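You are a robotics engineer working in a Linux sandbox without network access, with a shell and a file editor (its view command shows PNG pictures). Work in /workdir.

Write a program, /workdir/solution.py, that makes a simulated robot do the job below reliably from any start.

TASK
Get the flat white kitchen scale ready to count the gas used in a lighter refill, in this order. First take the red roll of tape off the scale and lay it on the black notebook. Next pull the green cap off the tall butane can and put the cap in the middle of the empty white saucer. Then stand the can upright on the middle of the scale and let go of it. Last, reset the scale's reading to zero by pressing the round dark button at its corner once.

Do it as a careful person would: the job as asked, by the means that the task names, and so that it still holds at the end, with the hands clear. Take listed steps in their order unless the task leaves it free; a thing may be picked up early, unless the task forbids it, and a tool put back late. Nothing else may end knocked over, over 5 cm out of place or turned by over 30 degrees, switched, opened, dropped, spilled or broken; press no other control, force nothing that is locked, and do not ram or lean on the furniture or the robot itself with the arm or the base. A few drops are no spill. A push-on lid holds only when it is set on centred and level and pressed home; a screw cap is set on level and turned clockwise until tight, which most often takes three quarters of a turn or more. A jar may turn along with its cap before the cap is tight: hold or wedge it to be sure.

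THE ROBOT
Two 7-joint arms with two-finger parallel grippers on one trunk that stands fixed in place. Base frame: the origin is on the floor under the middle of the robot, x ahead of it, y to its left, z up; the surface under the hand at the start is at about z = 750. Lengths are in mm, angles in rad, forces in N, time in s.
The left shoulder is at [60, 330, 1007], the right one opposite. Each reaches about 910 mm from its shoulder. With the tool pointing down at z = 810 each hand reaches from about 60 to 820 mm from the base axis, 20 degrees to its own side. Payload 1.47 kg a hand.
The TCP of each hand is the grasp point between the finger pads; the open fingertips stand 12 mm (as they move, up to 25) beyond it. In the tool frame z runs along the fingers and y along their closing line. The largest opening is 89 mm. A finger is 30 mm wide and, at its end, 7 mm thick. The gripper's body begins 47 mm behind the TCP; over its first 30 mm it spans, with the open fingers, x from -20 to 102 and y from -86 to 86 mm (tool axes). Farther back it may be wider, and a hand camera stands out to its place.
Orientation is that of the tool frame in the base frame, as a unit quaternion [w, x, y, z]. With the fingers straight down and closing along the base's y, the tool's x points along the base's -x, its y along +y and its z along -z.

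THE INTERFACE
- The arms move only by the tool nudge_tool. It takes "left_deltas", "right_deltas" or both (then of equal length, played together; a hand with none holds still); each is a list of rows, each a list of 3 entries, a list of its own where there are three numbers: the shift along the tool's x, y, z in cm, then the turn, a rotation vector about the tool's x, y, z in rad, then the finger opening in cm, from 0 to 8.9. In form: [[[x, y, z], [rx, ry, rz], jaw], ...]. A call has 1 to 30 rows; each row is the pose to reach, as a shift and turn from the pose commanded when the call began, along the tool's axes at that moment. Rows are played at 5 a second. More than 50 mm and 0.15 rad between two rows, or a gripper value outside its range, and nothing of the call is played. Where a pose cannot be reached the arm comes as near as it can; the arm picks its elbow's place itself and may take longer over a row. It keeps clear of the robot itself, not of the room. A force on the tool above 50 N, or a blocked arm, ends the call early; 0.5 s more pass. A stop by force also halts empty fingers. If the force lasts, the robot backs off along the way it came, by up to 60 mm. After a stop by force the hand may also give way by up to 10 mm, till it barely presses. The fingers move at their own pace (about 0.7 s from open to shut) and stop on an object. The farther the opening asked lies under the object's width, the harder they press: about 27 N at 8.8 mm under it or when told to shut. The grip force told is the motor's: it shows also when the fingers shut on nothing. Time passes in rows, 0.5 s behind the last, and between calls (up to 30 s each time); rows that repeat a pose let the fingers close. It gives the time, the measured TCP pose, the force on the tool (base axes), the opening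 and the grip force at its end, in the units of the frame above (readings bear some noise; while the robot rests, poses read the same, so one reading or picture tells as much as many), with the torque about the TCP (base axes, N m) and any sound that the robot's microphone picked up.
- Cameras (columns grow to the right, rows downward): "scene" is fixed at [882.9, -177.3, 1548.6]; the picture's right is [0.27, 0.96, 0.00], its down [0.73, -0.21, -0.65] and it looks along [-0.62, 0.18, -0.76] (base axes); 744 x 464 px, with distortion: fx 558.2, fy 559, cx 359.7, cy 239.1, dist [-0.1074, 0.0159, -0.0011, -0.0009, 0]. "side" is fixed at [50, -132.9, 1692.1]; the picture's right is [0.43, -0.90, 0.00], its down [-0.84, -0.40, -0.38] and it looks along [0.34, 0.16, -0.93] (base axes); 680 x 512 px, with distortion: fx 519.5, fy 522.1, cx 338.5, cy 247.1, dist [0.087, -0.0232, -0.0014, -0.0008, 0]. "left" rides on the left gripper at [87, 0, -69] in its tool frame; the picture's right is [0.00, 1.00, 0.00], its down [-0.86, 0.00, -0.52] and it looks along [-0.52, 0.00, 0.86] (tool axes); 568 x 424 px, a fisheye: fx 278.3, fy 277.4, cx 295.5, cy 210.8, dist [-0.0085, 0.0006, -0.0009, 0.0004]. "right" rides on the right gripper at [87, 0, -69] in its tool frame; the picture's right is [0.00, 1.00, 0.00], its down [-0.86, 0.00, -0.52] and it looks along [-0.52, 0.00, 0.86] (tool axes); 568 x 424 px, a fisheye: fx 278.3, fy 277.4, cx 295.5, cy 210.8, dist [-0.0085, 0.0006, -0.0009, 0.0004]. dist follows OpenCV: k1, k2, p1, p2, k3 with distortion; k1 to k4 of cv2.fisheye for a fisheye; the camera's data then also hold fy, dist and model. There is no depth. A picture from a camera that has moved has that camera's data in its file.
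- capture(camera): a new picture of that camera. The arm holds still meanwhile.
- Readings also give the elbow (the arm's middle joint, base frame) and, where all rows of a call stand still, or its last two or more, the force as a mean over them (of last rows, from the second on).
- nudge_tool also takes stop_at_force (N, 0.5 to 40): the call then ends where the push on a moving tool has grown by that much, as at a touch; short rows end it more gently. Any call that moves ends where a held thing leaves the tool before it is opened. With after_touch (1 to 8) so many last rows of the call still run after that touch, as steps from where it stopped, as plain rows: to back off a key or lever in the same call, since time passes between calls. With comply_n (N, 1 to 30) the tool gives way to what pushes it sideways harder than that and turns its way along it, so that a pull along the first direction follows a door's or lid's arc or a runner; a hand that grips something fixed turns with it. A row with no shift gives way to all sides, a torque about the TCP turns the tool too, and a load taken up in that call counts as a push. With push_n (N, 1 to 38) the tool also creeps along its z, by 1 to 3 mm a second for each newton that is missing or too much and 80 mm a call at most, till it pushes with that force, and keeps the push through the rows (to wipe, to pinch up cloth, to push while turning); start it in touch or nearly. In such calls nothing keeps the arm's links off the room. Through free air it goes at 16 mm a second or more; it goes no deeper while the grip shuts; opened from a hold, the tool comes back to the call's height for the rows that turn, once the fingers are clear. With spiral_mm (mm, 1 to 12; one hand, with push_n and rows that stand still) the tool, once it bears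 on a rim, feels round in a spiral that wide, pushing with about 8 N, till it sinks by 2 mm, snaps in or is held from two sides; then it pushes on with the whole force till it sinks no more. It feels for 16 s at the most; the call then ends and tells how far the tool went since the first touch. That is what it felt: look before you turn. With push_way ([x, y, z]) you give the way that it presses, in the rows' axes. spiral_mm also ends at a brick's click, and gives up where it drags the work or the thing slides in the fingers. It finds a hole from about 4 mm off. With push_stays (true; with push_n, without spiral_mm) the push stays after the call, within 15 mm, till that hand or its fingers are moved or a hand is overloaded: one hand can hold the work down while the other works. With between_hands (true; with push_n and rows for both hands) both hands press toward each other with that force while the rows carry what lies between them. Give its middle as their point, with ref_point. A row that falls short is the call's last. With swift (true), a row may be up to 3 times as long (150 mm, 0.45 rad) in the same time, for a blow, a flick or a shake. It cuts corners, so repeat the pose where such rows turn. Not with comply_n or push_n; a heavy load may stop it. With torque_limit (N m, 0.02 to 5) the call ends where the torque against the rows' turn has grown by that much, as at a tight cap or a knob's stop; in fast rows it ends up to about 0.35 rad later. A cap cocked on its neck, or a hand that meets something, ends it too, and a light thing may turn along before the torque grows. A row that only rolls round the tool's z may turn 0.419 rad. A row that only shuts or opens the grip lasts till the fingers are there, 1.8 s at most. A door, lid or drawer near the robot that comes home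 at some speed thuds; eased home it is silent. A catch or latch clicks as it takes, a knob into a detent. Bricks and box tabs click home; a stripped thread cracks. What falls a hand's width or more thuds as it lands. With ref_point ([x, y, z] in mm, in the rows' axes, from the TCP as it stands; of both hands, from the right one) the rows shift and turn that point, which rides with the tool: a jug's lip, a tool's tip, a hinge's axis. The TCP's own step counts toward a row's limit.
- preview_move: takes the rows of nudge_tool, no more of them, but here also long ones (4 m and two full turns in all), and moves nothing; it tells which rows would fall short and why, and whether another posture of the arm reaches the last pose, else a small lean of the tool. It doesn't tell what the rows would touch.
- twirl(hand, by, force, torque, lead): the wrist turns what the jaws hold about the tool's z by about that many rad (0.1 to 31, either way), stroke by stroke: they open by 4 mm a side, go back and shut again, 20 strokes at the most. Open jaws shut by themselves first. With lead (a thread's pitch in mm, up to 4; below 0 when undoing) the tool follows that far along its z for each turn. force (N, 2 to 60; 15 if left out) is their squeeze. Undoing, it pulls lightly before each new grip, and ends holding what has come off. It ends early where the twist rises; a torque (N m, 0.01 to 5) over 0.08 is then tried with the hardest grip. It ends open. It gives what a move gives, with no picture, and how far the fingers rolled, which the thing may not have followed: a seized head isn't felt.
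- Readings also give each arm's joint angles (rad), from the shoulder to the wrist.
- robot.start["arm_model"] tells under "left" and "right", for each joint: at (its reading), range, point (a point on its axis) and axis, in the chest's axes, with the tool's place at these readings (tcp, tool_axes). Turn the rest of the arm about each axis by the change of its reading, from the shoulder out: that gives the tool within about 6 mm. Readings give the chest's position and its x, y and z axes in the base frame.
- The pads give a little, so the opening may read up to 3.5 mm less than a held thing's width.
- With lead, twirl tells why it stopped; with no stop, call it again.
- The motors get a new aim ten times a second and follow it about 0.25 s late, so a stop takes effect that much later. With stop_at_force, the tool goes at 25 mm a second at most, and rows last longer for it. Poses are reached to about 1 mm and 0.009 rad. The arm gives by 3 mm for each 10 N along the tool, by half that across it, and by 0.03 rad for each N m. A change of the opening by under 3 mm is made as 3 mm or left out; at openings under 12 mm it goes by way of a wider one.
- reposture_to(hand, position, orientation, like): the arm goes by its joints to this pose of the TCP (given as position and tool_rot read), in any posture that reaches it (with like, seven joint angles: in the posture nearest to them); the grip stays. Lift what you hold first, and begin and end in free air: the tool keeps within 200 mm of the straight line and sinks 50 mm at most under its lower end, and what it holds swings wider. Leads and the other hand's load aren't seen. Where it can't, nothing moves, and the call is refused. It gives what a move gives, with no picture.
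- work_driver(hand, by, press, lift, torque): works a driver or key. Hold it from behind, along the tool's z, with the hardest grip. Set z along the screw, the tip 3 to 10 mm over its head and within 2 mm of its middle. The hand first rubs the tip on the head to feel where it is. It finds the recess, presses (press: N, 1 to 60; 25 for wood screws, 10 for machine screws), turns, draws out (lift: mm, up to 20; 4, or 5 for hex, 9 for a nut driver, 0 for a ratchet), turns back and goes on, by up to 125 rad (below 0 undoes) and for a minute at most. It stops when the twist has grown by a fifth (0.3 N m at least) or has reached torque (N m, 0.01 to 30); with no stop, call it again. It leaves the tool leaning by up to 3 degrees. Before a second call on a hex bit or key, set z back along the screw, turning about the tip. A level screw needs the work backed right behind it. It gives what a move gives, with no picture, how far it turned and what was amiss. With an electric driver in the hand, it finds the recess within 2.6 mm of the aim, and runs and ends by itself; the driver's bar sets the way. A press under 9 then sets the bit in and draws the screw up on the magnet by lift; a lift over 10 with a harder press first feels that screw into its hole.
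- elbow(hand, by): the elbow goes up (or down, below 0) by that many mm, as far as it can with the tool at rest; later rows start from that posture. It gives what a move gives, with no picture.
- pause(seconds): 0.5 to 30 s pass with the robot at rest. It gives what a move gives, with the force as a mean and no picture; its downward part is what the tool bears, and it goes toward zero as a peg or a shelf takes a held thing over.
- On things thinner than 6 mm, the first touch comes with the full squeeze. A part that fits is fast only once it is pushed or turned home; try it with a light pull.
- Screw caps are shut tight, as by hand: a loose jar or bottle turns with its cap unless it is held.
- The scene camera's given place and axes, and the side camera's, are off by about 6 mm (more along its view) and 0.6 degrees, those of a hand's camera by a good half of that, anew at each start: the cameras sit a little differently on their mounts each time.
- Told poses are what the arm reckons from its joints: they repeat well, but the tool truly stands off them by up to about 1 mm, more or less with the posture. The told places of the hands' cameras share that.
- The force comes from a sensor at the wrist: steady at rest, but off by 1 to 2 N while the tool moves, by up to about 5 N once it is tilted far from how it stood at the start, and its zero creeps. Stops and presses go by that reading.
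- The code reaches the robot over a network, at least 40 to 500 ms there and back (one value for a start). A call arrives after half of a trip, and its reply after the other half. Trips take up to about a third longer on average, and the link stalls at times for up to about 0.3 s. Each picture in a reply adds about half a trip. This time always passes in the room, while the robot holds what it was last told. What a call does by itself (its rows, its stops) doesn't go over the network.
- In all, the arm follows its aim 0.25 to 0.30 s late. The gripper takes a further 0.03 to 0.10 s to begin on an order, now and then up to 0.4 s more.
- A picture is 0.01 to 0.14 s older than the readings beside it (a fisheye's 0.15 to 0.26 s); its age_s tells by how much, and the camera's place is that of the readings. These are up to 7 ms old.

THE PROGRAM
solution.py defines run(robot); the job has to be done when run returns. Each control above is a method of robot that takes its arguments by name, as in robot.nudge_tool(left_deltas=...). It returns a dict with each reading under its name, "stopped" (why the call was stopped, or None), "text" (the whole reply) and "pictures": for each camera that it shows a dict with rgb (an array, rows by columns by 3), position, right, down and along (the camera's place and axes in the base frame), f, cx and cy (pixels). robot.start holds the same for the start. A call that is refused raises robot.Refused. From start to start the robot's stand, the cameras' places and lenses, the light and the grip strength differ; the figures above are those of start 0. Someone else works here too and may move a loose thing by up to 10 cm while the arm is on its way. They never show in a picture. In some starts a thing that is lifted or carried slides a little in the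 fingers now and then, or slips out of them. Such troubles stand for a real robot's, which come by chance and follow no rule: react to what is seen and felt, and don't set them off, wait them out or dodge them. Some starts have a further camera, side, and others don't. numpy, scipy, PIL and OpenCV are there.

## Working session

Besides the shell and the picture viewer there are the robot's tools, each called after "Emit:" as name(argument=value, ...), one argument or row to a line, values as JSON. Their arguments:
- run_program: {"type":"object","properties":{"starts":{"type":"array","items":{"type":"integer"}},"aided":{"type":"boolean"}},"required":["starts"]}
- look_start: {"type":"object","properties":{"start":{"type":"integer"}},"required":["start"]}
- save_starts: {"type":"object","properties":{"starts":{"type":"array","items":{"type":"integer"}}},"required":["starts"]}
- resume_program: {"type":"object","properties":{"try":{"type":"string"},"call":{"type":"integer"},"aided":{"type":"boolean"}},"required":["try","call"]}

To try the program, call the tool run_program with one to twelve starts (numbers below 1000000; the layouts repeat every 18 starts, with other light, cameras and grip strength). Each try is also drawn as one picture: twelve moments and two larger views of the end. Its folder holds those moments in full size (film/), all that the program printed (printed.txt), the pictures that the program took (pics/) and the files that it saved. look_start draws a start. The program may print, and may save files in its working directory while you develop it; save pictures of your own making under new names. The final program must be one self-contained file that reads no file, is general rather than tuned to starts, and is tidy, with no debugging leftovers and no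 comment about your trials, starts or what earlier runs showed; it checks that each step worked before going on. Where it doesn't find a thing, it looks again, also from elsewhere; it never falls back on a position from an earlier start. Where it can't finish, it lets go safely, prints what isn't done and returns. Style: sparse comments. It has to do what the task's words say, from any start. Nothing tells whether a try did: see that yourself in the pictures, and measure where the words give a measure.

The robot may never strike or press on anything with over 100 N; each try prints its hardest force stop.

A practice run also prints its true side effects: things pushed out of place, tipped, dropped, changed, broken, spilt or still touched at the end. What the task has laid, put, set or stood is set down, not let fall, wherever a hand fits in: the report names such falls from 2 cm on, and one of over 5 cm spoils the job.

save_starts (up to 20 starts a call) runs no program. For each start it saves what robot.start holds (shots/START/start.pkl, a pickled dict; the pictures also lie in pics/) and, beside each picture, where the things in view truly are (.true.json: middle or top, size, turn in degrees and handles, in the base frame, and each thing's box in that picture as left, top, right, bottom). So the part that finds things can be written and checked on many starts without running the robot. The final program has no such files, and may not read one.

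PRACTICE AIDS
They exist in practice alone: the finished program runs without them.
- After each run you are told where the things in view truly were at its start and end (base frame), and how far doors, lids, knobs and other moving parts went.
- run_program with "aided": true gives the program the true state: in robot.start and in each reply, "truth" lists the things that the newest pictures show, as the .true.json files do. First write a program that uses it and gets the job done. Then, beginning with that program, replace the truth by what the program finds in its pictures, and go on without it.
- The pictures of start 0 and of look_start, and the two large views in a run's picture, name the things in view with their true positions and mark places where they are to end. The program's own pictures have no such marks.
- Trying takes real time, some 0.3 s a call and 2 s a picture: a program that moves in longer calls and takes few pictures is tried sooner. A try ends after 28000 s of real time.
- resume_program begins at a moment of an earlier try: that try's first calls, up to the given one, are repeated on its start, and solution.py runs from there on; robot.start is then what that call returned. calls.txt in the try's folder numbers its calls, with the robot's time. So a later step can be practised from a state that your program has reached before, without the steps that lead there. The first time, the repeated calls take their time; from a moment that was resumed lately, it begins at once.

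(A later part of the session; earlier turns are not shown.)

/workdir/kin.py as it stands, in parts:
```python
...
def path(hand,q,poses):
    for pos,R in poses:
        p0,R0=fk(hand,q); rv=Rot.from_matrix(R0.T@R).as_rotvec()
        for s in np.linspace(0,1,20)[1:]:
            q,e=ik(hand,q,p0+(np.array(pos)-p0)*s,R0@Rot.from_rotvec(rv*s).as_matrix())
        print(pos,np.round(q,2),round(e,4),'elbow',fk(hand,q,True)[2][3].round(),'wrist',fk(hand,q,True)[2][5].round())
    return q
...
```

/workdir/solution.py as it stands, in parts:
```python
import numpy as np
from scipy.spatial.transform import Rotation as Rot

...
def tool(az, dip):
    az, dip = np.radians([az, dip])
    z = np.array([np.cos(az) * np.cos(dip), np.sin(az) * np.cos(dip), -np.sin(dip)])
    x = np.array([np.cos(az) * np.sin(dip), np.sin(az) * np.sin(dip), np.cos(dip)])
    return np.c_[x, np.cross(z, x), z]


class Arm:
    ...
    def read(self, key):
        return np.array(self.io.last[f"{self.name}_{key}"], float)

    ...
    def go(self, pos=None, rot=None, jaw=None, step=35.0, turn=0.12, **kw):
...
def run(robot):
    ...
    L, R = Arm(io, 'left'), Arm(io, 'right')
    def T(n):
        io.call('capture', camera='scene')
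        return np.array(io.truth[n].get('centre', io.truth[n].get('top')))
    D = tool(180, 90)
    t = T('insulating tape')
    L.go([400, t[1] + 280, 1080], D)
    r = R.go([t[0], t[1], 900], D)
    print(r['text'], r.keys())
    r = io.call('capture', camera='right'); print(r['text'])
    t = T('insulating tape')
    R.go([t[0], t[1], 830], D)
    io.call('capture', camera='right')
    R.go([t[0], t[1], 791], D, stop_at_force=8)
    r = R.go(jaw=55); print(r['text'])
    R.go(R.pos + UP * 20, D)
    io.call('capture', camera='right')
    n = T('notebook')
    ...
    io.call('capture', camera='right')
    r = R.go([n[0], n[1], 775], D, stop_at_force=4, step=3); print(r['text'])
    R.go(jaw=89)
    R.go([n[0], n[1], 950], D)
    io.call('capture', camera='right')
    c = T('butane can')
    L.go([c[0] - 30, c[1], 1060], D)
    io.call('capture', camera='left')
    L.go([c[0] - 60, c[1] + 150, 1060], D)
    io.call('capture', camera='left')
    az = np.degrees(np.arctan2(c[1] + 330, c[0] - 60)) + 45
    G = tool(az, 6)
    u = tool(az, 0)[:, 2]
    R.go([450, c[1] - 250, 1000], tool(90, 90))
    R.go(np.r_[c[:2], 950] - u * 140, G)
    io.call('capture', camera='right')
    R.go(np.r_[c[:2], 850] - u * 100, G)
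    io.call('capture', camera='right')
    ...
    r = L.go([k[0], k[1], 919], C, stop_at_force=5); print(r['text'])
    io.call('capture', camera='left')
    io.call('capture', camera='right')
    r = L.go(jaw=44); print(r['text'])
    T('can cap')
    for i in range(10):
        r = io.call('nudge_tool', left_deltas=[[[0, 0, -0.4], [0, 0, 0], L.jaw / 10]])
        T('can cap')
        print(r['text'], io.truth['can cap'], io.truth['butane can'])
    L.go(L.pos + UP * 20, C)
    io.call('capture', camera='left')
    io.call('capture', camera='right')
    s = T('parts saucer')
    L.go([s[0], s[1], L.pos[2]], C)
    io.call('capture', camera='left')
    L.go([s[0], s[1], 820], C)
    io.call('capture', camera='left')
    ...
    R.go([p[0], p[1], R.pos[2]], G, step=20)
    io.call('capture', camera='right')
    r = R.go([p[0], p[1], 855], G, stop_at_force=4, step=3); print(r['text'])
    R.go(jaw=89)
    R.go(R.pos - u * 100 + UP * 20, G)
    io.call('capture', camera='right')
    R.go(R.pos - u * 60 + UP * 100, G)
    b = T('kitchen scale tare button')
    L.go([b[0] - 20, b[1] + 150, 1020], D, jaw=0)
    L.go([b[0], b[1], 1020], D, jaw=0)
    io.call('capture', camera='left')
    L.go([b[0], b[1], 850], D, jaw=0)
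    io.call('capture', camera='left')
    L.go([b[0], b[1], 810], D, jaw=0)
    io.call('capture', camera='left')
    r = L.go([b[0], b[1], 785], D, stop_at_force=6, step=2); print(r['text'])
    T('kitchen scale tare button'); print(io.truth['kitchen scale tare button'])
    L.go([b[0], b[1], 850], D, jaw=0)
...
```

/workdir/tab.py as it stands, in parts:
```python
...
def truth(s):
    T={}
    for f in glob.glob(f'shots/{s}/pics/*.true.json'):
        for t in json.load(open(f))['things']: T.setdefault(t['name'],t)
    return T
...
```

```bash
cd /workdir; ls runs/003_start0 runs/003_start0/pics | head -70; head -c 11000 runs/003_start0/printed.txt
```

```text
runs/003_start0:
calls.txt
film
film.png
pics
printed.txt
solution.py

runs/003_start0/pics:
000_left.json
000_left.png
000_right.json
000_right.png
000_scene.json
000_scene.png
000_side.json
000_side.png
001_scene.json
001_scene.png
004_right.json
004_right.png
005_scene.json
005_scene.png
007_right.json
007_right.png
012_right.json
012_right.png
013_scene.json
013_scene.png
015_right.json
015_right.png
020_right.json
020_right.png
021_scene.json
021_scene.png
023_left.json
023_left.png
026_left.json
026_left.png
030_right.json
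030_right.png
032_right.json
032_right.png
033_scene.json
033_scene.png
035_right.json
035_right.png
037_right.json
037_right.png
040_right.json
040_right.png
041_scene.json
041_scene.png
043_left.json
043_left.png
046_left.json
046_left.png
048_left.json
048_left.png
049_right.json
049_right.png
051_scene.json
051_scene.png
053_scene.json
053_scene.png
055_scene.json
055_scene.png
057_scene.json
057_scene.png
059_scene.json
left to [ 400.  280. 1080.] err [-0.1  0.3 -0.1] [ 0.     0.002 -0.   ] F [-0.1 -0.1  0. ] w 88.7 0.0 q [ 0.6  -0.49 -0.34  2.15 -0.16  1.46 -2.83] None [] 1.7
right to [418.   0. 900.] err [-0.1  0.3 -0.1] [0.002 0.002 0.002] F [0.4 0.1 0.5] w 88.7 0.0 q [ 1.12  0.14 -0.39  2.08  0.07  0.93 -2.44] None [] 4.1
time_s: 4.1
left_position: [399.9, 280.2, 1079.9]
left_tool_rot: [-0.001, -0.001, 1.0, 0.001]
left_contact_force: [0.1, 0.0, 0.2]
left_wrist_torque: [0.01, 0.02, 0.0]
left_grip_width: 88.7
left_grip_force: 0.1
left_joint angles: [0.597, -0.49, -0.342, 2.149, -0.161, 1.463, -2.831]
left_elbow: [-8.0, 397.9, 1288.9]
right_position: [417.9, 0.3, 899.9]
right_tool_rot: [-0.001, 0.001, 1.0, -0.001]
right_contact_force: [0.4, 0.1, 0.5]
right_wrist_torque: [0.0, 0.03, 0.01]
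right_grip_width: 88.7
right_grip_force: 0.0
right_joint angles: [1.124, 0.143, -0.391, 2.08, 0.068, 0.932, -2.445]
right_elbow: [117.1, -257.3, 1290.0]
right joints allow a turn about the tool's z of: [6.109, -0.524]
chest position: [0.0, -0.0, 1006.9]
chest axes: [[1.0, 0.0, 0.0], [0.0, 1.0, 0.0], [0.0, 0.0, 1.0]] dict_keys(['stopped', 'text', 'time_s', 'left_position', 'left_tool_rot', 'left_contact_force', 'left_wrist_torque', 'left_grip_width', 'left_grip_force', 'left_joint angles', 'left_elbow', 'right_position', 'right_tool_rot', 'right_contact_force', 'right_wrist_torque', 'right_grip_width', 'right_grip_force', 'right_joint angles', 'right_elbow', "right joints allow a turn about the tool's z of", 'chest position', 'chest axes', 'truth', 'pictures'])
taken
right to [418.   0. 830.] err [ 0.  -0.7  0.1] [0.002 0.002 0.002] F [ 0.5 -0.5  0.1] w 88.7 0.0 q [ 1.13  0.27 -0.4   2.15  0.15  0.75 -2.51] None [] 6.0
right to [418.   0. 791.] err [ 0.2  0.5 -0.5] [ 0.     0.002 -0.   ] F [ 0.1 -0.1  0.2] w 88.7 0.1 q [ 1.1   0.36 -0.36  2.17  0.2   0.65 -2.54] None [] 8.8
right to [4.182e+02 5.000e-01 7.905e+02] err [-0.2  0.3  1.1] [-0.002 -0.002 -0.   ] F [-0.2  0.2  0.7] w 62.0 16.3 q [ 1.1   0.35 -0.36  2.17  0.2   0.65 -2.54] None [] 10.7
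time_s: 10.7
left_position: [399.9, 280.3, 1079.9]
left_tool_rot: [-0.001, -0.001, 1.0, 0.001]
left_contact_force: [0.1, 0.1, 0.1]
left_mean force: [0.09, 0.09, 0.1]
left_wrist_torque: [0.0, 0.01, -0.01]
left_grip_width: 88.7
left_grip_force: 0.1
left_joint angles: [0.597, -0.49, -0.342, 2.149, -0.161, 1.463, -2.831]
left_elbow: [-8.0, 397.9, 1288.9]
right_position: [418.0, 0.8, 791.6]
right_tool_rot: [0.0, 0.0, 1.0, 0.001]
right_contact_force: [-0.2, 0.2, 0.7]
right_mean force: [-0.11, -0.01, 0.68]
right_wrist_torque: [0.02, -0.03, 0.0]
right_grip_width: 62.0
right_grip_force: 16.3
right_joint angles: [1.1, 0.354, -0.358, 2.168, 0.204, 0.651, -2.543]
right_elbow: [143.0, -207.0, 1264.7]
right joints allow a turn about the tool's z of: [6.109, -0.698]
chest position: [0.0, -0.0, 1006.9]
chest axes: [[1.0, 0.0, 0.0], [0.0, 1.0, 0.0], [0.0, 0.0, 1.0]]
right to [4.180e+02 8.000e-01 8.116e+02] err [ 0.3 -0.3 -0.5] [ 0.     0.002 -0.   ] F [ 0.  -0.1 -0.4] w 62.0 16.0 q [ 1.1   0.31 -0.37  2.16  0.17  0.7  -2.52] None [] 11.8
right to [ 380. -300.  811.] err [ 1.   0.  -0.8] [-0.002  0.002 -0.   ] F [ 0.  -0.1 -0.2] w 62.0 16.5 q [ 0.78 -0.24 -0.74  2.75 -0.29  0.59 -2.84] None [] 15.2
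right to [ 380. -300.  775.] err [ 0.4  0.7 11.3] [ 0.002 -0.008 -0.   ] F [-0.1 -0.1  0.6] w 62.0 15.5 q [ 0.82 -0.14 -0.77  2.78 -0.22  0.47 -2.88] stopped in row 10 (right hand): the force on the tool changed by as much as was asked; the commanded pose now lies on the row's line, as far along as the tool got [] 18.3
time_s: 18.3
left_position: [399.9, 280.3, 1079.9]
left_tool_rot: [-0.001, -0.001, 1.0, 0.001]
left_contact_force: [0.0, -0.1, 0.0]
left_wrist_torque: [-0.01, 0.0, -0.01]
left_grip_width: 88.7
left_grip_force: 0.1
left_joint angles: [0.597, -0.49, -0.344, 2.149, -0.161, 1.463, -2.831]
left_elbow: [-8.0, 397.9, 1288.9]
right_position: [380.4, -299.3, 786.3]
right_tool_rot: [0.004, 0.0, 1.0, -0.001]
right_contact_force: [-0.1, -0.1, 0.6]
right_wrist_torque: [0.03, 0.02, 0.01]
right_grip_width: 62.0
right_grip_force: 15.5
right_joint angles: [0.819, -0.143, -0.766, 2.779, -0.223, 0.469, -2.885]
right_elbow: [84.1, -357.9, 1302.0]
right joints allow a turn about the tool's z of: [6.109, -0.175]
chest position: [0.0, -0.0, 1006.9]
chest axes: [[1.0, 0.0, 0.0], [0.0, 1.0, 0.0], [0.0, 0.0, 1.0]]
stopped in row 10 (right hand): the force on the tool changed by as much as was asked; the commanded pose now lies on the row's line, as far along as the tool got
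right to [ 380.4 -299.3  786.3] err [ 0.1 -0.9  0.1] [0. 0. 0.] F [ 0.  -0.2  0.2] w 88.7 0.1 q [ 0.82 -0.14 -0.77  2.78 -0.22  0.47 -2.89] None [] 19.7
right to [ 380. -300.  950.] err [ 0.2 -0.4 -0.2] [-0.002 -0.004 -0.002] F [0.  0.1 0.2] w 88.7 0.0 q [ 0.71 -0.59 -0.55  2.55 -0.33  1.13 -2.76] None [] 21.5
left to [ 589.    8. 1060.] err [ 0.1 -0.1  1.2] [-0.002  0.002 -0.002] F [0.1 0.1 0.2] w 88.7 0.1 q [ 0.66  0.58 -0.2   0.98  0.11  1.59 -2.65] None [] 26.0
left to [ 559.  158. 1060.] err [ 0.  -0.5 -1.9] [ 0.002 -0.004  0.002] F [ 0.1 -0.1  0.1] w 88.7 0.0 q [ 0.56  0.17 -0.25  1.58  0.04  1.4  -2.84] None [] 28.9
right to [ 450. -242. 1000.] err [ 0.4  0.6 -0.3] [ 0.003 -0.     0.003] F [ 0.2 -0.2  0.2] w 88.7 0.2 q [ 0.53 -0.26 -0.28  2.21 -0.07  1.19 -1.28] None [] 32.9
right to [ 585.5 -127.9  950. ] err [-0.2  0.  -1. ] [ 0.009 -0.002  0.001] F [-0.9 -0.4  1.5] w 88.7 0.1 q [ 0.43  0.42 -0.53  2.12  1.77  1.55 -2.46] None [] 36.4
right to [595.1 -89.1 850. ] err [-1.1  0.3 -0.2] [ 0.003 -0.     0.001] F [-0.8  0.   2.1] w 88.7 0.0 q [ 0.41  0.69 -0.41  2.03  1.92  1.55 -2.62] None [] 38.4
right to [607.  -40.5 850. ] err [ 1.  -0.2  0.4] [-0.002  0.005  0.003] F [-1.  -0.3  2.1] w 88.7 0.0 q [ 0.48  0.72 -0.39  1.96  2.01  1.49 -2.59] None [] 40.3
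right to [619.   8. 850.] err [-0.7  0.3 -0.2] [-0.001 -0.002  0.001] F [-1.2 -0.1  2.3] w 88.7 0.0 q [ 0.53  0.75 -0.34  1.88  2.08  1.39 -2.56] None [] 43.5
right to [618.3   8.3 849.8] err [ 0.5  0.2 -0.1] [-0.002 -0.001 -0.004] F [-0.9 -0.2  2.4] w 51.5 27.2 q [ 0.53  0.75 -0.34  1.88  2.08  1.39 -2.57] None [] 45.8
left to [ 618.    7. 1030.] err [-28.6  69.7  13.4] [ 0.007 -0.005 -0.85 ] F [ 0.2  0.1 -0.3] w 88.7 0.1 q [-0.22  1.37  2.15  1.2  -1.58  2.18 -3.05] None [] 50.1
left to [618.   7. 960.] err [-28.3  70.8  82.2] [ 0.007 -0.005 -0.843] F [ 0.1  0.  -0.1] w 88.7 0.1 q [-0.22  1.37  2.15  1.21 -1.57  2.18 -3.06] None [] 52.3
left to [618.   7. 919.] err [-28.4  70.7 123.3] [ 0.007 -0.005 -0.843] F [0.2 0.1 0. ] w 88.7 0.2 q [-0.22  1.37  2.15  1.21 -1.57  2.18 -3.06] None [] 53.7
time_s: 53.7
left_position: [589.6, 77.7, 1042.3]
left_tool_rot: [-0.001, 0.466, 0.885, -0.004]
left_contact_force: [0.2, 0.1, 0.0]
left_wrist_torque: [-0.02, 0.04, 0.01]
left_grip_width: 88.7
left_grip_force: 0.2
left_joint angles: [-0.218, 1.372, 2.154, 1.206, -1.573, 2.18, -3.065]
left_elbow: [344.1, 348.1, 1093.1]
left hand out of reach, approached as far as the arm can: row 1 (row 1: joint 7 at its end (1 is at the shoulder); short by 18.0 mm and 0.105 rad)
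right_position: [618.7, 8.3, 849.7]
right_tool_rot: [-0.41, 0.585, 0.459, 0.528]
right_contact_force: [-1.0, -0.4, 2.0]
right_wrist_torque: [-0.36, -0.07, -0.1]
right_grip_width: 51.5
right_grip_force: 26.8
right_joint angles: [0.532, 0.75, -0.337, 1.883, 2.075, 1.391, -2.566]
right_elbow: [272.0, -225.0, 1187.9]
left joints allow a turn about the tool's z of: [0.0, -6.109]
chest position: [0.0, -0.0, 1006.9]
chest axes: [[1.0, 0.0, 0.0], [0.0, 1.0, 0.0], [0.0, 0.0, 1.0]]
left to [ 589.6   77.7 1042.3] err [0. 0. 0.] [0. 0. 0.] F [0.2 0.1 0.1] w 44.3 0.0 q [-0.22  1.37  2.15  1.21 -1.57  2.18 -3.06] None [] 55.8
time_s: 55.8
left_position: [589.6, 77.7, 1042.3]
left_tool_rot: [-0.001, 0.466, 0.885, -0.004]
left_contact_force: [0.2, 0.1, 0.1]
left_mean force: [0.23, 0.05, 0.03]
left_wrist_torque: [-0.02, 0.04, 0.0]
left_grip_width: 44.3
left_grip_force: 0.0
left_joint angles: [-0.218, 1.372, 2.154, 1.206, -1.573, 2.18, -3.065]
left_elbow: [344.1, 348.1, 1093.1]
right_position: [618.7, 8.3, 849.7]
right_tool_rot: [-0.409, 0.586, 0.459, 0.528]
right_contact_force: [-0.9, -0.4, 2.1]
right_mean force: [-0.99, -0.44, 2.15]
right_wrist_torque: [-0.38, -0.06, -0.08]
right_grip_width: 51.5
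right_grip_force: 27.1
right_joint angles: [0.532, 0.75, -0.337, 1.883, 2.075, 1.391, -2.566]
right_elbow: [272.0, -225.0, 1187.9]
left joints allow a turn about the tool's z of: [0.0, -6.109]
chest position: [0.0, -0.0, 1006.9]
chest axes: [[1.0, 0.0, 0.0], [0.0, 1.0, 0.0], [0.0, 0.0, 1.0]]
time_s: 57.3
left_position: [589.7, 78.5, 1045.3]
left_tool_rot: [-0.001, 0.462, 0.887, -0.004]
left_contact_force: [0.1, 0.1, 0.1]
left_wrist_torque: [-0.02, 0.03, 0.01]
left_grip_width: 44.3
left_grip_force: 0.0
left_joint angles: [-0.201, 1.389, 2.192, 1.197, -1.613, 2.21, -3.06]
left_elbow: [344.9, 345.0, 1090.1]
right_position: [618.7, 8.3, 849.7]
right_tool_rot: [-0.41, 0.585, 0.459, 0.528]
right_contact_force: [-0.9, -0.3, 2.2]
right_wrist_torque: [-0.39, -0.06, -0.09]
right_grip_width: 51.5
right_grip_force: 26.9
right_joint angles: [0.532, 0.75, -0.337, 1.883, 2.075, 1.391, -2.566]
right_elbow: [272.0, -225.0, 1187.9]
left joints allow a turn about the tool's z of: [0.0, -6.109]
chest position: [0.0, -0.0, 1006.9]
chest axes: [[1.0, 0.0, 0.0], [0.0, 1.0, 0.0], [0.0, 0.0, 1.0]] {'name': 'can cap', 'centre': [618.0, 7.0, 911.0], 'size': [54.0, 54.0, 39.0], 'yaw': -90.0, 'tilt': 1, 'foot_top_z': [891.0, 931.0]} {'name': 'butane can', 'centre': [619.0, 8.0, 828.0], 'size': [52.0, 52.0, 156.0], 'yaw': -90.0, 'tilt': 1, 'foot_top_z': [750.0, 907.0]}
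time_s: 58.7
left_position: [589.7, 78.6, 1045.4]
left_tool_rot: [-0.001, 0.462, 0.887, -0.004]
left_contact_force: [0.2, 0.2, 0.0]
left_wrist_torque: [-0.03, 0.04, 0.0]
left_grip_width: 44.3
left_grip_force: 0.1
left_joint angles: [-0.201, 1.388, 2.19, 1.197, -1.613, 2.21, -3.06]
left_elbow: [344.9, 345.0, 1090.1]
left hand out of reach, approached as far as the arm can: row 1 (row 1: joint 7 at its end (1 is at the shoulder); short by 5.0 mm and 0.0 rad)
right_position: [618.7, 8.3, 849.7]
right_tool_rot: [-0.409, 0.586, 0.459, 0.528]
right_contact_force: [-1.0, -0.4, 2.2]
right_wrist_torque: [-0.39, -0.06, -0.1]
right_grip_width: 51.5
right_grip_force: 26.8
right_joint angles: [0.532, 0.75, -0.337, 1.883, 2.075, 1.391, -2.566]
right_elbow: [272.0, -225.0, 1187.9]
left joints allow a turn about the tool's z of: [0.0, -6.109]
chest position: [0.0, -0.0, 1006.9]
chest axes: [[1.0, 0.0, 0.0], [0.0, 1.0, 0.0], [0.0, 0.0, 1.0]] {'name': 'can cap', 'centre': [618.0, 7.0, 911.0], 'size': [54.0, 54.0, 39.0], 'yaw': -90.0, 'tilt': 1, 'foot_top_z': [891.0, 931.0]} {'name': 'butane can', 'centre': [619.0, 8.0, 828.0], 'size': [52.0, 52.0, 156.0], 'yaw': -90.0, 'tilt': 1, 'foot_top_z': [750.0, 907.0]}
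time_s: 60.3
left_position: [590.0, 79.9, 1048.7]
left_tool_rot: [-0.001, 0.462, 0.887, -0.004]
left_contact_force: [0.3, 0.1, 0.0]
left_wri
```

View /workdir/runs/003_start0/film.png

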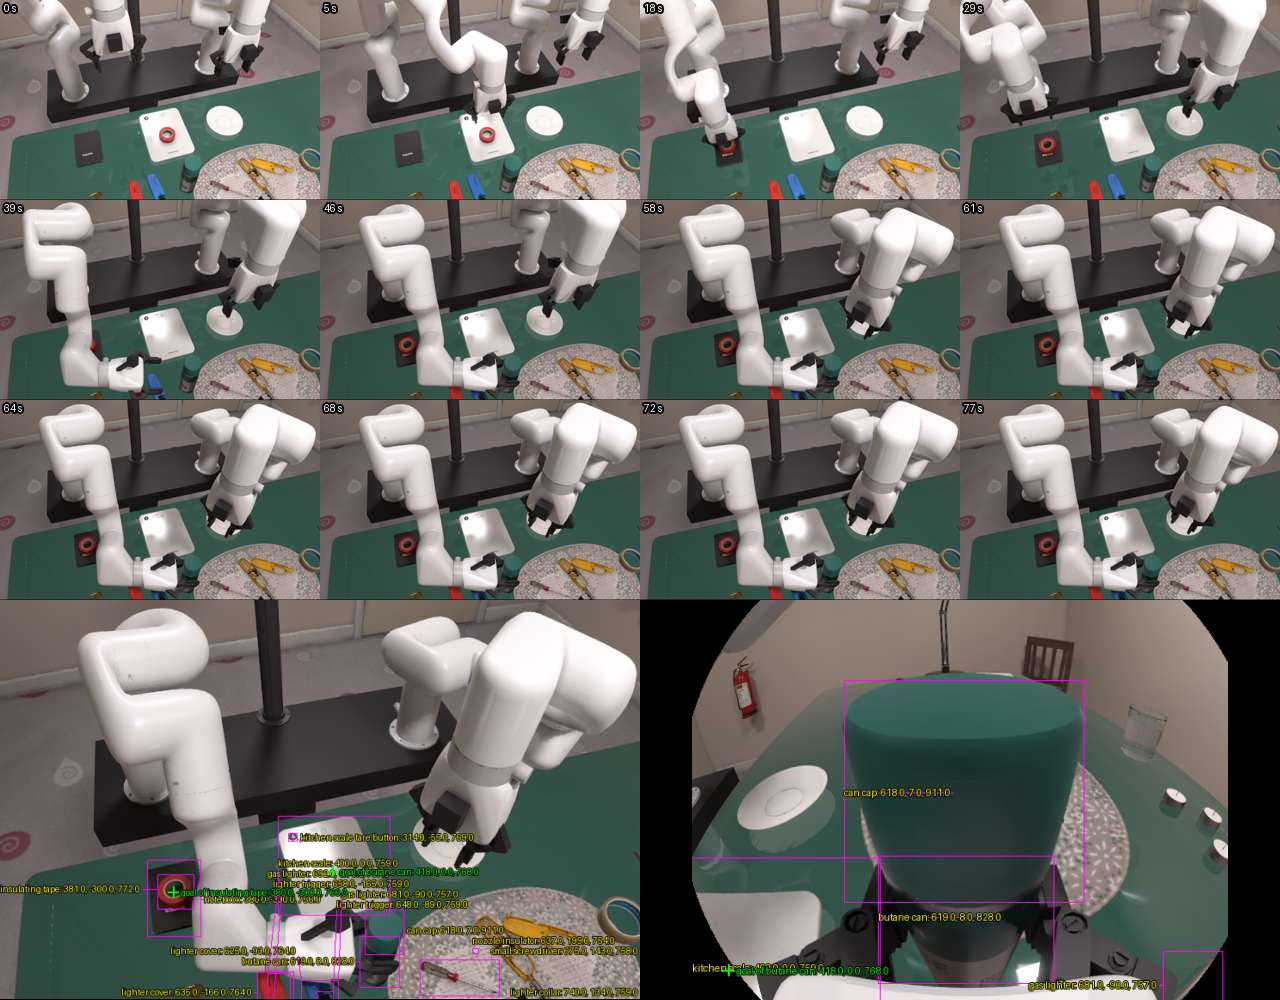

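```bash
cd /workdir; cat > rm.py <<'E'
import sys,glob,os,numpy as np,cv2
from PIL import Image
d=sys.argv[1]; sel=sys.argv[2:]
fs=sorted(glob.glob(d+'/pics/*.png'))
if sel and sel[0][0].isdigit():
    if '-' in sel[0]:
        a,b=map(int,sel[0].split('-')); fs=[f for f in fs if a<=int(os.path.basename(f)[:3])<=b and ('left' in f or 'right' in f)]
    else: fs=[f for f in fs if any(os.path.basename(f).startswith(s.zfill(3)) for s in sel)]
ims=[]
for f in fs:
    im=cv2.resize(np.array(Image.open(f).convert('RGB')),(480,358),interpolation=cv2.INTER_AREA)
    cv2.putText(im,os.path.basename(f)[:-4],(5,20),0,0.6,(255,255,0),2); ims.append(im)
n=4 if len(ims)>6 else min(3,len(ims))
while len(ims)%n: ims.append(ims[0]*0)
Image.fromarray(np.vstack([np.hstack(ims[i:i+n]) for i in range(0,len(ims),n)])).save('v/a.png')
E
python3 rm.py runs/003_start0 1-42; head -30 runs/003_start0/calls.txt | cut -c1-200
```

```text
1 0.2 s capture
2 1.7 s nudge_tool
3 4.1 s nudge_tool
4 4.3 s capture
5 4.7 s capture
6 6.0 s nudge_tool
7 6.3 s capture
8 8.8 s nudge_tool
9 10.7 s nudge_tool
10 11.8 s nudge_tool
11 12.1 s capture
12 12.4 s capture
13 15.2 s nudge_tool
14 15.4 s capture
15 18.3 s nudge_tool
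16 19.7 s nudge_tool
17 21.5 s nudge_tool
18 21.9 s capture
19 22.2 s capture
20 26.0 s nudge_tool
21 26.2 s capture
22 28.9 s nudge_tool
23 29.2 s capture
24 32.9 s nudge_tool
25 36.4 s nudge_tool
26 36.6 s capture
27 38.4 s nudge_tool
28 38.6 s capture
29 39.0 s capture
30 40.3 s nudge_tool
```

View /workdir/v/a.png

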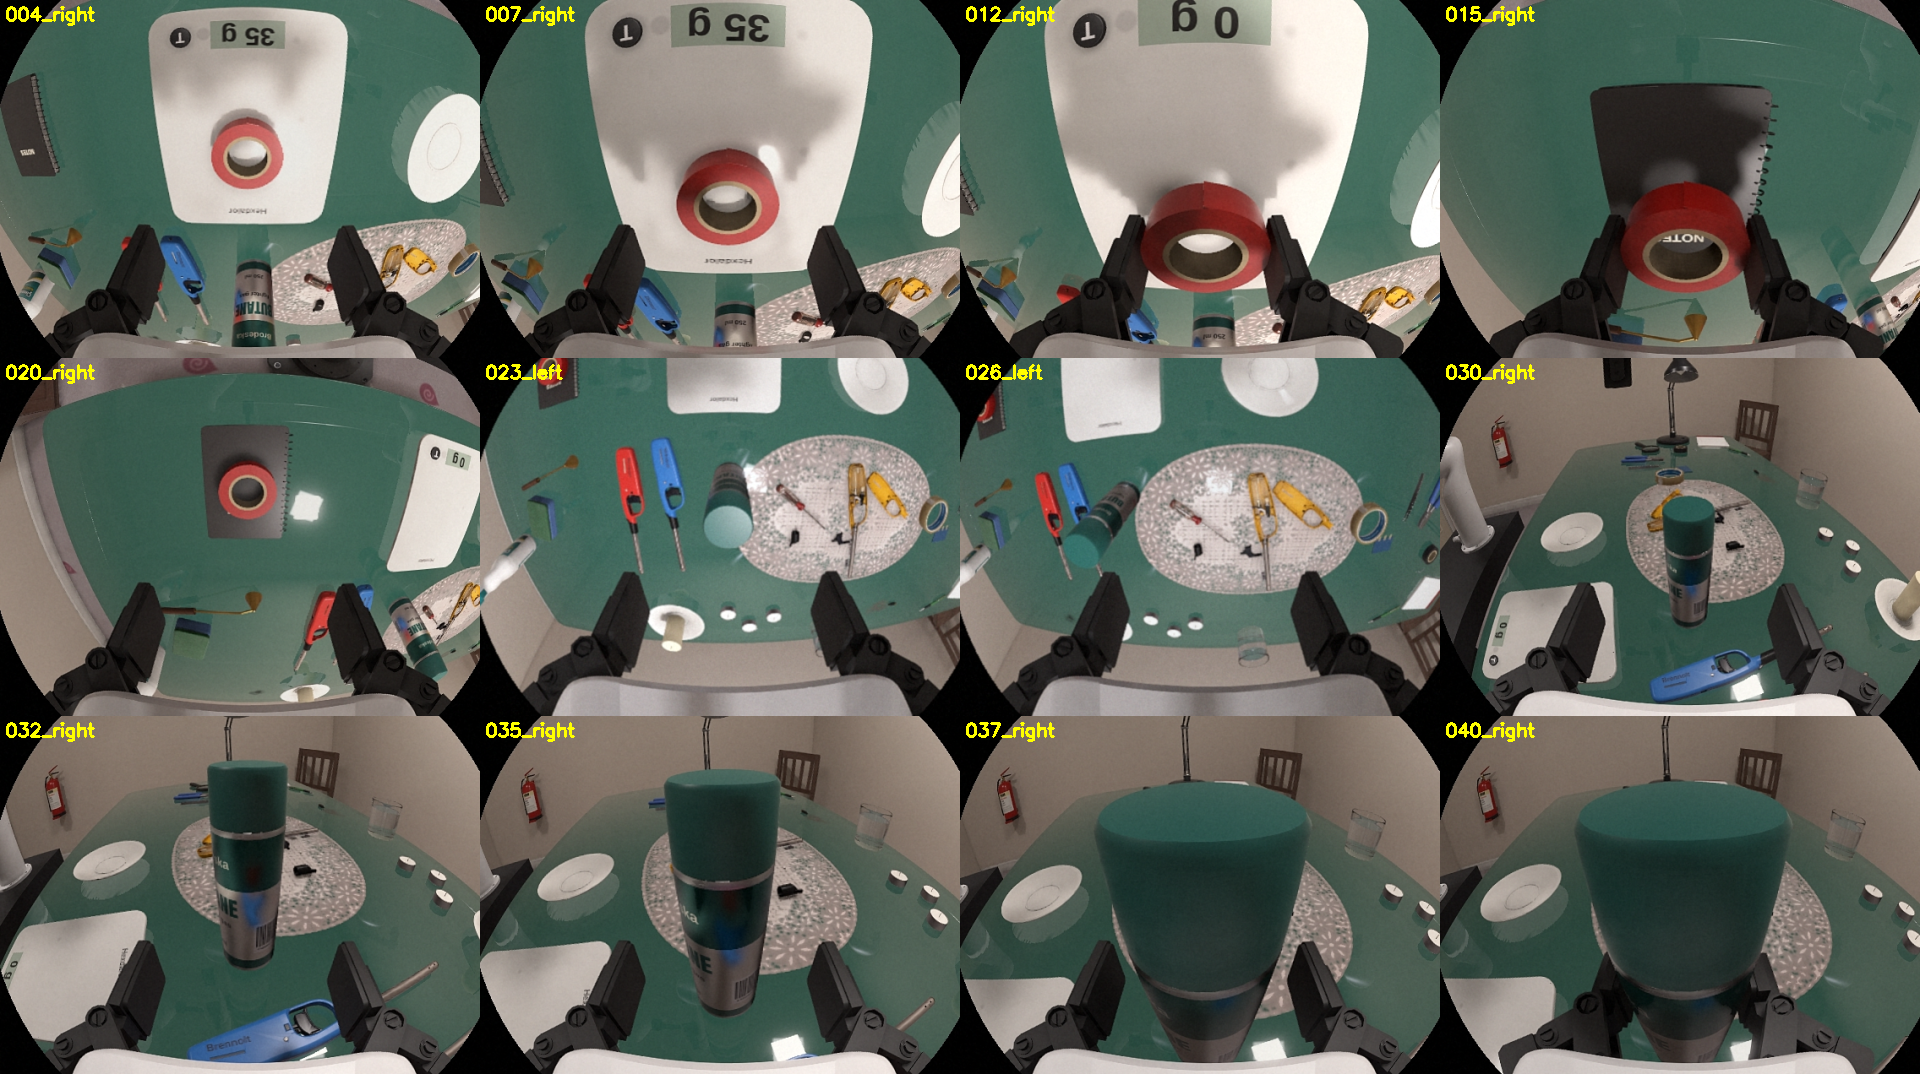

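```bash
cd /workdir; python3 - <<'E'
s=open('solution.py').read()
s=s.replace("""    L.go([c[0] - 60, c[1] + 150, 1060], D)
""","""    L.go([c[0] - 100, c[1] + 200, 1060], D)
    L.go(None, tool(300, 90))
    L.go(None, tool(60, 90))
""")
s=s.replace("""        print(r['text'], io.truth['can cap'], io.truth['butane can'])""","""        print(L.pos, L.read('contact_force'), L.read('grip_width'), L.read('grip_force'), R.pos, R.read('contact_force'), r['stopped'], r['text'].split('chest position')[0].split('right_elbow')[1], io.truth['can cap']['foot_top_z'], io.truth['butane can']['foot_top_z'])""")
s=s.replace("; print(r['text'])","; print(r['text'].split('right_elbow')[1])").replace("print(r['text'], r.keys())","")
s=s.replace("""    L.go([b[0] - 20, b[1] + 150, 1020], D, jaw=0)
""","""    L.go([b[0] + 60, b[1] + 250, 1020], tool(0, 90), jaw=0)
    L.go(None, tool(270, 90), jaw=0)
    L.go([b[0] - 20, b[1] + 150, 1020], D, jaw=0)
""")
s=s.replace("import numpy as np","import numpy as np\nnp.set_printoptions(suppress=True)")
open('solution.py','w').write(s)
E
```

```text
(no output)
```

Emit:
run_program(
  starts=[0],
  aided=true,
)

```text
start 0: the program crashed; ended at 5 s after 4 calls; force stops 0; side effects: none; picture: runs/004_start0/film.png
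truly, at the start (base frame, mm): insulating tape middle [418.0, 0.0, 777.0], turned -90.0 degrees; notebook middle [380.0, -300.0, 756.0], turned -90.0 degrees; butane can middle [619.0, 8.0, 828.0], turned -90.0 degrees; kitchen scale pan top [418.0, 0.0, 768.0], turned -90.0 degrees; kitchen scale tare button middle [314.0, -55.0, 769.0], slid to -0.0 (shut 0.0, open 2.0); parts saucer middle [410.0, 250.0, 760.0], turned -90.0 degrees; can cap middle [618.0, 7.0, 911.0], turned -90.0 degrees; kitchen scale middle [400.0, 0.0, 759.0], turned -90.0 degrees; nozzle insulator middle [637.0, 195.0, 754.0], turned -62.0 degrees; yellow lighter flame lever middle [643.0, 236.0, 760.0], turned to 0.0 degrees (shut -14.0, open 14.0); yellow lighter gas lever middle [649.0, 251.0, 762.0], slid to -0.0 (shut 0.0, open 4.0); small screwdriver middle [675.0, 143.0, 758.0], turned 51.0 degrees; gas lighter middle [712.0, 267.0, 758.0], turned 12.0 degrees; lighter cover middle [648.0, 335.0, 755.0], turned 58.0 degrees; gas hose middle [680.0, 260.0, 757.0]; ignition wire middle [686.0, 265.0, 761.0]
truly, at the end (base frame, mm): insulating tape middle [418.0, 0.0, 777.0], turned -90.0 degrees; notebook middle [380.0, -300.0, 756.0], turned -90.0 degrees; butane can middle [619.0, 8.0, 828.0], turned -90.0 degrees; kitchen scale pan top [418.0, 0.0, 768.0], turned -90.0 degrees; kitchen scale tare button middle [314.0, -55.0, 769.0], slid to -0.0 (shut 0.0, open 2.0); kitchen scale middle [400.0, 0.0, 759.0], turned -90.0 degrees; can cap middle [618.0, 7.0, 911.0], turned -90.0 degrees; lighter cover middle [625.0, -93.0, 764.0], turned 3.0 degrees; gas lighter middle [681.0, -90.0, 757.0], turned 3.0 degrees; lighter trigger middle [648.0, -89.0, 759.0], turned -90.0 degrees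; parts saucer middle [410.0, 250.0, 760.0], turned -90.0 degrees; small screwdriver middle [675.0, 143.0, 758.0], turned 51.0 degrees; lighter cover middle [635.0, -166.0, 764.0], turned -4.0 degrees; gas lighter middle [692.0, -170.0, 757.0], turned -4.0 degrees; lighter trigger middle [658.0, -165.0, 759.0], turned -90.0 degrees; nozzle insulator middle [637.0, 195.0, 754.0], turned -62.0 degrees
truly, parts that move: kitchen scale tare button slides from 0 (shut) to 2 (open) mm: -0 at the start, -0 to -0 on the way, -0 at the end; yellow lighter flame lever turns from -14 (shut) to 14 (open) degrees: 0 at the start, 0 to 0 on the way, 0 at the end; yellow lighter gas lever slides from 0 (shut) to 4 (open) mm: -0 at the start, -0 to -0 on the way, -0 at the end
left to [ 400.  280. 1080.] err [-0.1  0.4 -0.3] [ 0.     0.002 -0.002] F [ 0.2 -0.1  0.3] w 88.7 0.0 q [ 0.6  -0.49 -0.34  2.15 -0.16  1.46 -2.83] None [] 1.8
right to [418.   0. 900.] err [ 0.3 -0.6 -0.1] [0.002 0.002 0.002] F [ 0.  -0.2  0.4] w 88.7 0.0 q [ 1.12  0.14 -0.39  2.08  0.07  0.93 -2.44] None [] 4.2
Traceback (most recent call last):
  File "solution.py", line 67, in run
    r = io.call('capture', camera='right'); print(r['text'].split('right_elbow')[1])
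                                                  ~~~~~~~~~~~~~~~~~~~~~~~~~~~~~~^^^
IndexError: list index out of range
```

```bash
cd /workdir; sed -i "s/split('right_elbow')\[1\]/split('right_elbow')[-1]/g" solution.py
```

```text
(no output)
```

Emit:
run_program(
  starts=[0],
  aided=true,
)

```text
start 0: the program ran to its end; ended at 129 s after 106 calls; force stops 0; side effects: none; picture: runs/005_start0/film.png
truly, at the start (base frame, mm): insulating tape middle [418.0, 0.0, 777.0], turned -90.0 degrees; notebook middle [380.0, -300.0, 756.0], turned -90.0 degrees; butane can middle [619.0, 8.0, 828.0], turned -90.0 degrees; kitchen scale pan top [418.0, 0.0, 768.0], turned -90.0 degrees; kitchen scale tare button middle [314.0, -55.0, 769.0], slid to -0.0 (shut 0.0, open 2.0); parts saucer middle [410.0, 250.0, 760.0], turned -90.0 degrees; can cap middle [618.0, 7.0, 911.0], turned -90.0 degrees; kitchen scale middle [400.0, 0.0, 759.0], turned -90.0 degrees; nozzle insulator middle [637.0, 195.0, 754.0], turned -62.0 degrees; yellow lighter flame lever middle [643.0, 236.0, 760.0], turned to 0.0 degrees (shut -14.0, open 14.0); yellow lighter gas lever middle [649.0, 251.0, 762.0], slid to -0.0 (shut 0.0, open 4.0); small screwdriver middle [675.0, 143.0, 758.0], turned 51.0 degrees; gas lighter middle [712.0, 267.0, 758.0], turned 12.0 degrees; lighter cover middle [648.0, 335.0, 755.0], turned 58.0 degrees; gas hose middle [680.0, 260.0, 757.0]; ignition wire middle [686.0, 265.0, 761.0]
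truly, at the end (base frame, mm): insulating tape middle [382.0, -300.0, 772.0], turned -90.0 degrees; notebook middle [380.0, -300.0, 756.0], turned -90.0 degrees; butane can middle [419.0, 1.0, 846.0], turned -79.0 degrees; kitchen scale pan top [418.0, 0.0, 768.0], turned -90.0 degrees; kitchen scale tare button middle [314.0, -55.0, 769.0], slid to -0.0 (shut 0.0, open 2.0); butane can stem middle [419.0, 1.0, 933.0], slid to -0.0 (shut 0.0, open 3.0); kitchen scale middle [400.0, 0.0, 759.0], turned -90.0 degrees; lighter cover middle [625.0, -93.0, 764.0], turned 3.0 degrees; lighter cover middle [635.0, -166.0, 764.0], turned -4.0 degrees; gas lighter middle [681.0, -90.0, 757.0], turned 3.0 degrees; gas lighter middle [692.0, -170.0, 757.0], turned -4.0 degrees; lighter trigger middle [648.0, -89.0, 759.0], turned -90.0 degrees; lighter trigger middle [658.0, -165.0, 759.0], turned -90.0 degrees; candle snuffer middle [586.0, -366.0, 766.0], turned -78.0 degrees; lighter collar middle [697.0, -96.0, 759.0], turned 6.0 degrees; lighter collar middle [706.0, -178.0, 759.0], turned -1.0 degrees
truly, parts that move: kitchen scale tare button slides from 0 (shut) to 2 (open) mm: -0 at the start, -0 to 1.1 on the way, -0 at the end; yellow lighter flame lever turns from -14 (shut) to 14 (open) degrees: 0 at the start, 0 to 0 on the way, 0 at the end; yellow lighter gas lever slides from 0 (shut) to 4 (open) mm: -0 at the start, -0 to -0 on the way, -0 at the end; butane can stem slides from 0 (shut) to 3 (open) mm: -0 at the start, -0 to -0 on the way, -0 at the end
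7 -0.33  2.46  1.9   1.46 -2.79] None [] 101.1
right to [414.4 -99.5 888.3] err [-0.4  0.7  0.1] [-0.001  0.002  0.006] F [-1.3 -0.3  2.4] w 88.7 0.0 q [ 0.45  0.28 -0.47  2.53  1.61  1.58 -2.77] None [] 102.5
right to [ 411.6 -158.8  988.4] err [ 0.7 -1.2 -0.2] [ 0.002 -0.001 -0.002] F [-1.2 -0.4  2.7] w 88.7 0.0 q [ 0.36 -0.06 -0.57  2.55  1.35  1.56 -2.5 ] None [] 104.5
left to [ 374.  195. 1020.] err [0.1 0.  0.6] [0.002 0.004 0.002] F [0.1 0.3 0.1] w 0.0 21.6 q [ 0.69 -0.48 -0.23  2.33 -0.12  1.28  0.52] None [] 108.0
left to [ 374.1  195.  1020.6] err [-0.2  0.   0. ] [ 0. -0. -0.] F [0.1 0.4 0.1] w 0.0 21.1 q [ 1.   -0.54 -0.48  2.32 -0.25  1.31 -0.93] None [] 111.6
left to [ 294.   95. 1020.] err [ 0.  -0.7 -0.1] [0.    0.004 0.002] F [ 0.3  0.3 -0.1] w 0.0 21.5 q [ 1.47 -0.6  -0.54  2.35 -0.3   1.34 -2.06] None [] 115.2
left to [ 314.  -55. 1020.] err [0.9 0.3 0.1] [-0.002  0.004 -0.   ] F [0.3 0.4 0.2] w 0.0 20.9 q [ 1.59 -0.06 -0.58  1.95 -0.04  1.25 -2.13] None [] 117.0
left to [314. -55. 850.] err [1.  0.2 0. ] [-0.002 -0.004 -0.008] F [0.3 0.4 0.3] w 0.0 21.1 q [ 1.59  0.17 -0.61  2.24  0.13  0.77 -2.25] None [] 119.3
left to [314. -55. 810.] err [ 0.2 -0.7  0. ] [ 0.008 -0.     0.002] F [0.3 0.2 0.1] w 0.0 21.5 q [ 1.55  0.26 -0.56  2.26  0.23  0.66 -2.32] None [] 120.9
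left to [314. -55. 785.] err [-0.5 -0.1  7.9] [-0.002 -0.004  0.002] F [-0.5  1.5  3.1] w 0.0 20.9 q [ 1.52  0.3  -0.53  2.27  0.26  0.62 -2.34] stopped in row 13 (left hand): the force on the tool changed by as much as was asked; the commanded pose now lies on the row's line, as far along as the tool got [] 124.6
: [95.0, -346.9, 1301.9]
left joints allow a turn about the tool's z of: [0.873, -5.934]
chest position: [0.0, -0.0, 1006.9]
chest axes: [[1.0, 0.0, 0.0001], [0.0, 1.0, 0.0], [-0.0001, 0.0, 1.0]]
heard: click
stopped in row 13 (left hand): the force on the tool changed by as much as was asked; the commanded pose now lies on the row's line, as far along as the tool got
{'name': 'kitchen scale tare button', 'centre': [314.0, -55.0, 768.0], 'handles': [[314.0, -55.0, 769.0]], 'moves': 'slides', 'axis': [0.0, 0.0, -1.0], 'now': 1.1, 'shut_open': [0.0, 2.0]}
left to [314. -55. 850.] err [ 0.2 -0.2 -0.7] [-0.002  0.004  0.002] F [0.1 0.1 0.4] w 0.0 21.2 q [ 1.54  0.17 -0.56  2.23  0.13  0.78 -2.25] None [] 126.1
left to [ 314.  -55. 1020.] err [-0.3  0.8 -0.2] [ 0.002  0.002 -0.   ] F [ 0.3 -0.1  0.2] w 0.0 21.1 q [ 1.52 -0.07 -0.52  1.96 -0.03  1.24 -2.13] None [] 128.3
```

```bash
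cd /workdir; grep -v '^chest\|joints allow\|^: \[' runs/005_start0/printed.txt | sed -n '20,62p' | cut -c1-260; python3 rm.py runs/005_start0 43-200
```

```text
right to [607.  -40.5 850. ] err [-0.5 -0.3 -0.1] [ 0.001 -0.007  0.007] F [-0.8 -1.   2.2] w 88.7 0.0 q [ 0.48  0.71 -0.38  1.97  2.    1.48 -2.58] None [] 47.9
right to [619.   8. 850.] err [-0.4  0.9  0.5] [ 0.005  0.002 -0.003] F [-1.  -0.1  2.2] w 88.7 0.1 q [ 0.52  0.75 -0.33  1.88  2.07  1.4  -2.56] None [] 51.0
right to [618.6   8.9 850.5] err [ 0.2 -0.4  0.2] [-0.005 -0.001 -0.001] F [-1.  -0.2  2.2] w 51.5 27.1 q [ 0.52  0.75 -0.33  1.88  2.07  1.4  -2.56] None [] 53.3
left to [ 618.    7. 1030.] err [ 0.8 -0.3  1. ] [ 0.    -0.    -0.003] F [0.1 0.2 0.2] w 88.7 0.1 q [ 0.57  0.69 -0.09  0.88  0.06  1.57  1.83] None [] 56.2
left to [618.   7. 960.] err [-0.5  0.1 -0.1] [-0.    -0.003  0.002] F [0.5 0.3 0.2] w 88.7 0.1 q [ 0.58  0.64 -0.09  1.17  0.06  1.34  1.82] None [] 58.0
left to [618.   7. 919.] err [ 0.  -0.3 -1. ] [ 0.001 -0.002 -0.001] F [ 0.2 -0.1  0. ] w 88.7 0.0 q [ 0.58  0.66 -0.09  1.26  0.06  1.23  1.82] None [] 60.8
left to [618.    6.7 918. ] err [-0.1  0.3  0.3] [0. 0. 0.] F [0.1 0.1 0.2] w 51.5 21.9 q [ 0.58  0.66 -0.09  1.26  0.06  1.23  1.82] None [] 63.0
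[617.8   7.6 920. ] [ 1.4  0.2 -4.8] 51.5 21.0 [618.6   8.9 852.1] [-2.2  0.1  5. ] None : [272.9, -226.0, 1187.9]
 [893.0, 933.0] [752.0, 909.0]
[618.2   7.6 922.9] [ 2.3  1.  -9.1] 51.5 21.1 [619.3   9.2 854.9] [-3.1 -1.   9.2] None : [272.0, -227.1, 1189.1]
 [896.0, 936.0] [754.0, 912.0]
[618.7   6.8 930.3] [-0.3  0.3 -0.3] 51.5 21.0 [619.1   8.  850.7] [-0.9 -0.7  2.4] None : [272.9, -226.0, 1187.1]
 [904.0, 944.0] [750.0, 907.0]
[617.7   6.9 934.2] [ 0.1  0.3 -0.1] 51.5 21.9 [619.    8.2 850.7] [-1.  -0.9  2.4] None : [272.9, -226.0, 1187.1]
 [907.0, 947.0] [750.0, 907.0]
[617.7   6.5 938.5] [0.3 0.1 0. ] 51.5 20.9 [619.    8.2 850.7] [-1.  -1.   2.3] None : [272.9, -226.0, 1187.1]
 [911.0, 952.0] [750.0, 907.0]
[617.6   6.8 942.9] [ 0.2  0.1 -0.1] 51.5 21.2 [619.    8.2 850.7] [-0.7 -0.9  2.3] None : [272.9, -226.0, 1187.1]
 [915.0, 956.0] [750.0, 907.0]
[618.1   6.5 945.6] [ 0.2  0.1 -0.3] 51.5 21.2 [619.    8.2 850.7] [-0.9 -0.9  2.3] None : [272.9, -226.0, 1187.1]
 [919.0, 960.0] [750.0, 907.0]
[617.7   6.7 950.6] [ 0.2  0.3 -0.2] 51.5 21.4 [619.    8.2 850.7] [-0.9 -0.9  2.4] None : [272.9, -226.0, 1187.1]
 [923.0, 964.0] [750.0, 907.0]
[617.8   6.6 954.9] [ 0.2  0.3 -0.1] 51.5 21.5 [619.    8.2 850.7] [-0.9 -1.   2.4] None : [272.9, -226.0, 1187.1]
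 [927.0, 968.0] [750.0, 907.0]
[617.5   6.6 958. ] [ 0.   0.3 -0.2] 51.5 21.2 [619.    8.2 850.7] [-1.  -0.9  2.4] None : [272.9, -226.0, 1187.1]
 [931.0, 971.0] [750.0, 907.0]
left to [617.5   6.6 978. ] err [-0.1  1.3 -0.4] [ 0.     0.003 -0.001] F [ 0.2  0.4 -0.3] w 51.5 21.2 q [ 0.58  0.64 -0.09  1.11  0.05  1.39  1.83] None [] 78.1
left to [410.  250.  977.6] err [ 0.9 -0.5  0.2] [-0.001  0.002 -0.001] F [0.  0.2 0.1] w 51.5 20.6 q [ 0.45 -0.39 -0.2   2.38 -0.08  1.14  1.63] None [] 82.2
left to [410. 250. 820.] err [ 0.  -0.6 -0.2] [-0.001  0.002 -0.001] F [ 0.2  0.1 -0.1] w 51.5 20.4 q [ 0.43 -0.1  -0.21  2.63 -0.04  0.61  1.59] None [] 84.5
left to [410. 250. 770.] err [-0.2 -0.6 13.7] [-0.002 -0.007 -0.001] F [0.5 0.4 0.1] w 51.5 21.2 q [ 0.44  0.02 -0.21  2.65  0.02  0.48  1.53] stopped in row 14 (left hand): the force on the tool changed by as much as was asked; the commanded pose now lies on 
stopped in row 14 (left hand): the force on the tool changed by as much as was asked; the commanded pose now lies on the row's line, as far along as the tool got
left to [409.8 249.4 783.7] err [ 0.   0.  -0.1] [0. 0. 0.] F [0.4 0.3 0.2] w 69.8 0.0 q [ 0.44  0.02 -0.21  2.65  0.02  0.48  1.53] None [] 89.8
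left to [410. 250. 950.] err [ 0.5 -0.1  0.4] [ 0.001 -0.002  0.005] F [0.2 0.3 0. ] w 69.8 0.0 q [ 0.4  -0.36 -0.16  2.44 -0.06  1.06  1.6 ] None [] 91.6
right to [619.    8.5 882.7] err [-0.5 -0.1 -0.6] [ 0.003  0.001 -0.004] F [-0.9  0.1  0.6] w 51.5 26.9 q [ 0.53  0.67 -0.34  1.91  2.04  1.37 -2.52] None [] 93.5
right to [418.    0.  882.1] err [-0.6  0.8  0.5] [-0.004 -0.002  0.001] F [-1.3 -0.4  0.5] w 51.5 26.6 q [ 0.58  0.32 -0.3   2.47  1.88  1.43 -2.76] None [] 96.9
right to [418.   0. 855.] err [ 0.9  1.2 13.3] [-0.004 -0.002  0.001] F [-1.9 -0.4  1.9] w 51.5 26.4 q [ 0.61  0.37 -0.33  2.46  1.9   1.46 -2.79] stopped in row 7 (right hand): the force on the tool changed by as much as was asked; the commanded pose now lies
stopped in row 7 (right hand): the force on the tool changed by as much as was asked; the commanded pose now lies on the row's line, as far along as the tool got
right to [418.9   1.2 868.3] err [-0.4 -0.8  0. ] [0. 0. 0.] F [-1.7 -0.3  2.5] w 88.7 0.1 q [ 0.61  0.37 -0.33  2.46  1.9   1.46 -2.79] None [] 101.1
right to [414.4 -99.5 888.3] err [-0.4  0.7  0.1] [-0.001  0.002  0.006] F [-1.3 -0.3  2.4] w 88.7 0.0 q [ 0.45  0.28 -0.47  2.53  1.61  1.58 -2.77] None [] 102.5
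right to [ 411.6 -158.8  988.4] err [ 0.7 -1.2 -0.2] [ 0.002 -0.001 -0.002] F [-1.2 -0.4  2.7] w 88.7 0.0 q [ 0.36 -0.06 -0.57  2.55  1.35  1.56 -2.5 ] None [] 104.5
left to [ 374.  195. 1020.] err [0.1 0.  0.6] [0.002 0.004 0.002] F [0.1 0.3 0.1] w 0.0 21.6 q [ 0.69 -0.48 -0.23  2.33 -0.12  1.28  0.52] None [] 108.0
left to [ 374.1  195.  1020.6] err [-0.2  0.   0. ] [ 0. -0. -0.] F [0.1 0.4 0.1] w 0.0 21.1 q [ 1.   -0.54 -0.48  2.32 -0.25  1.31 -0.93] None [] 111.6
```

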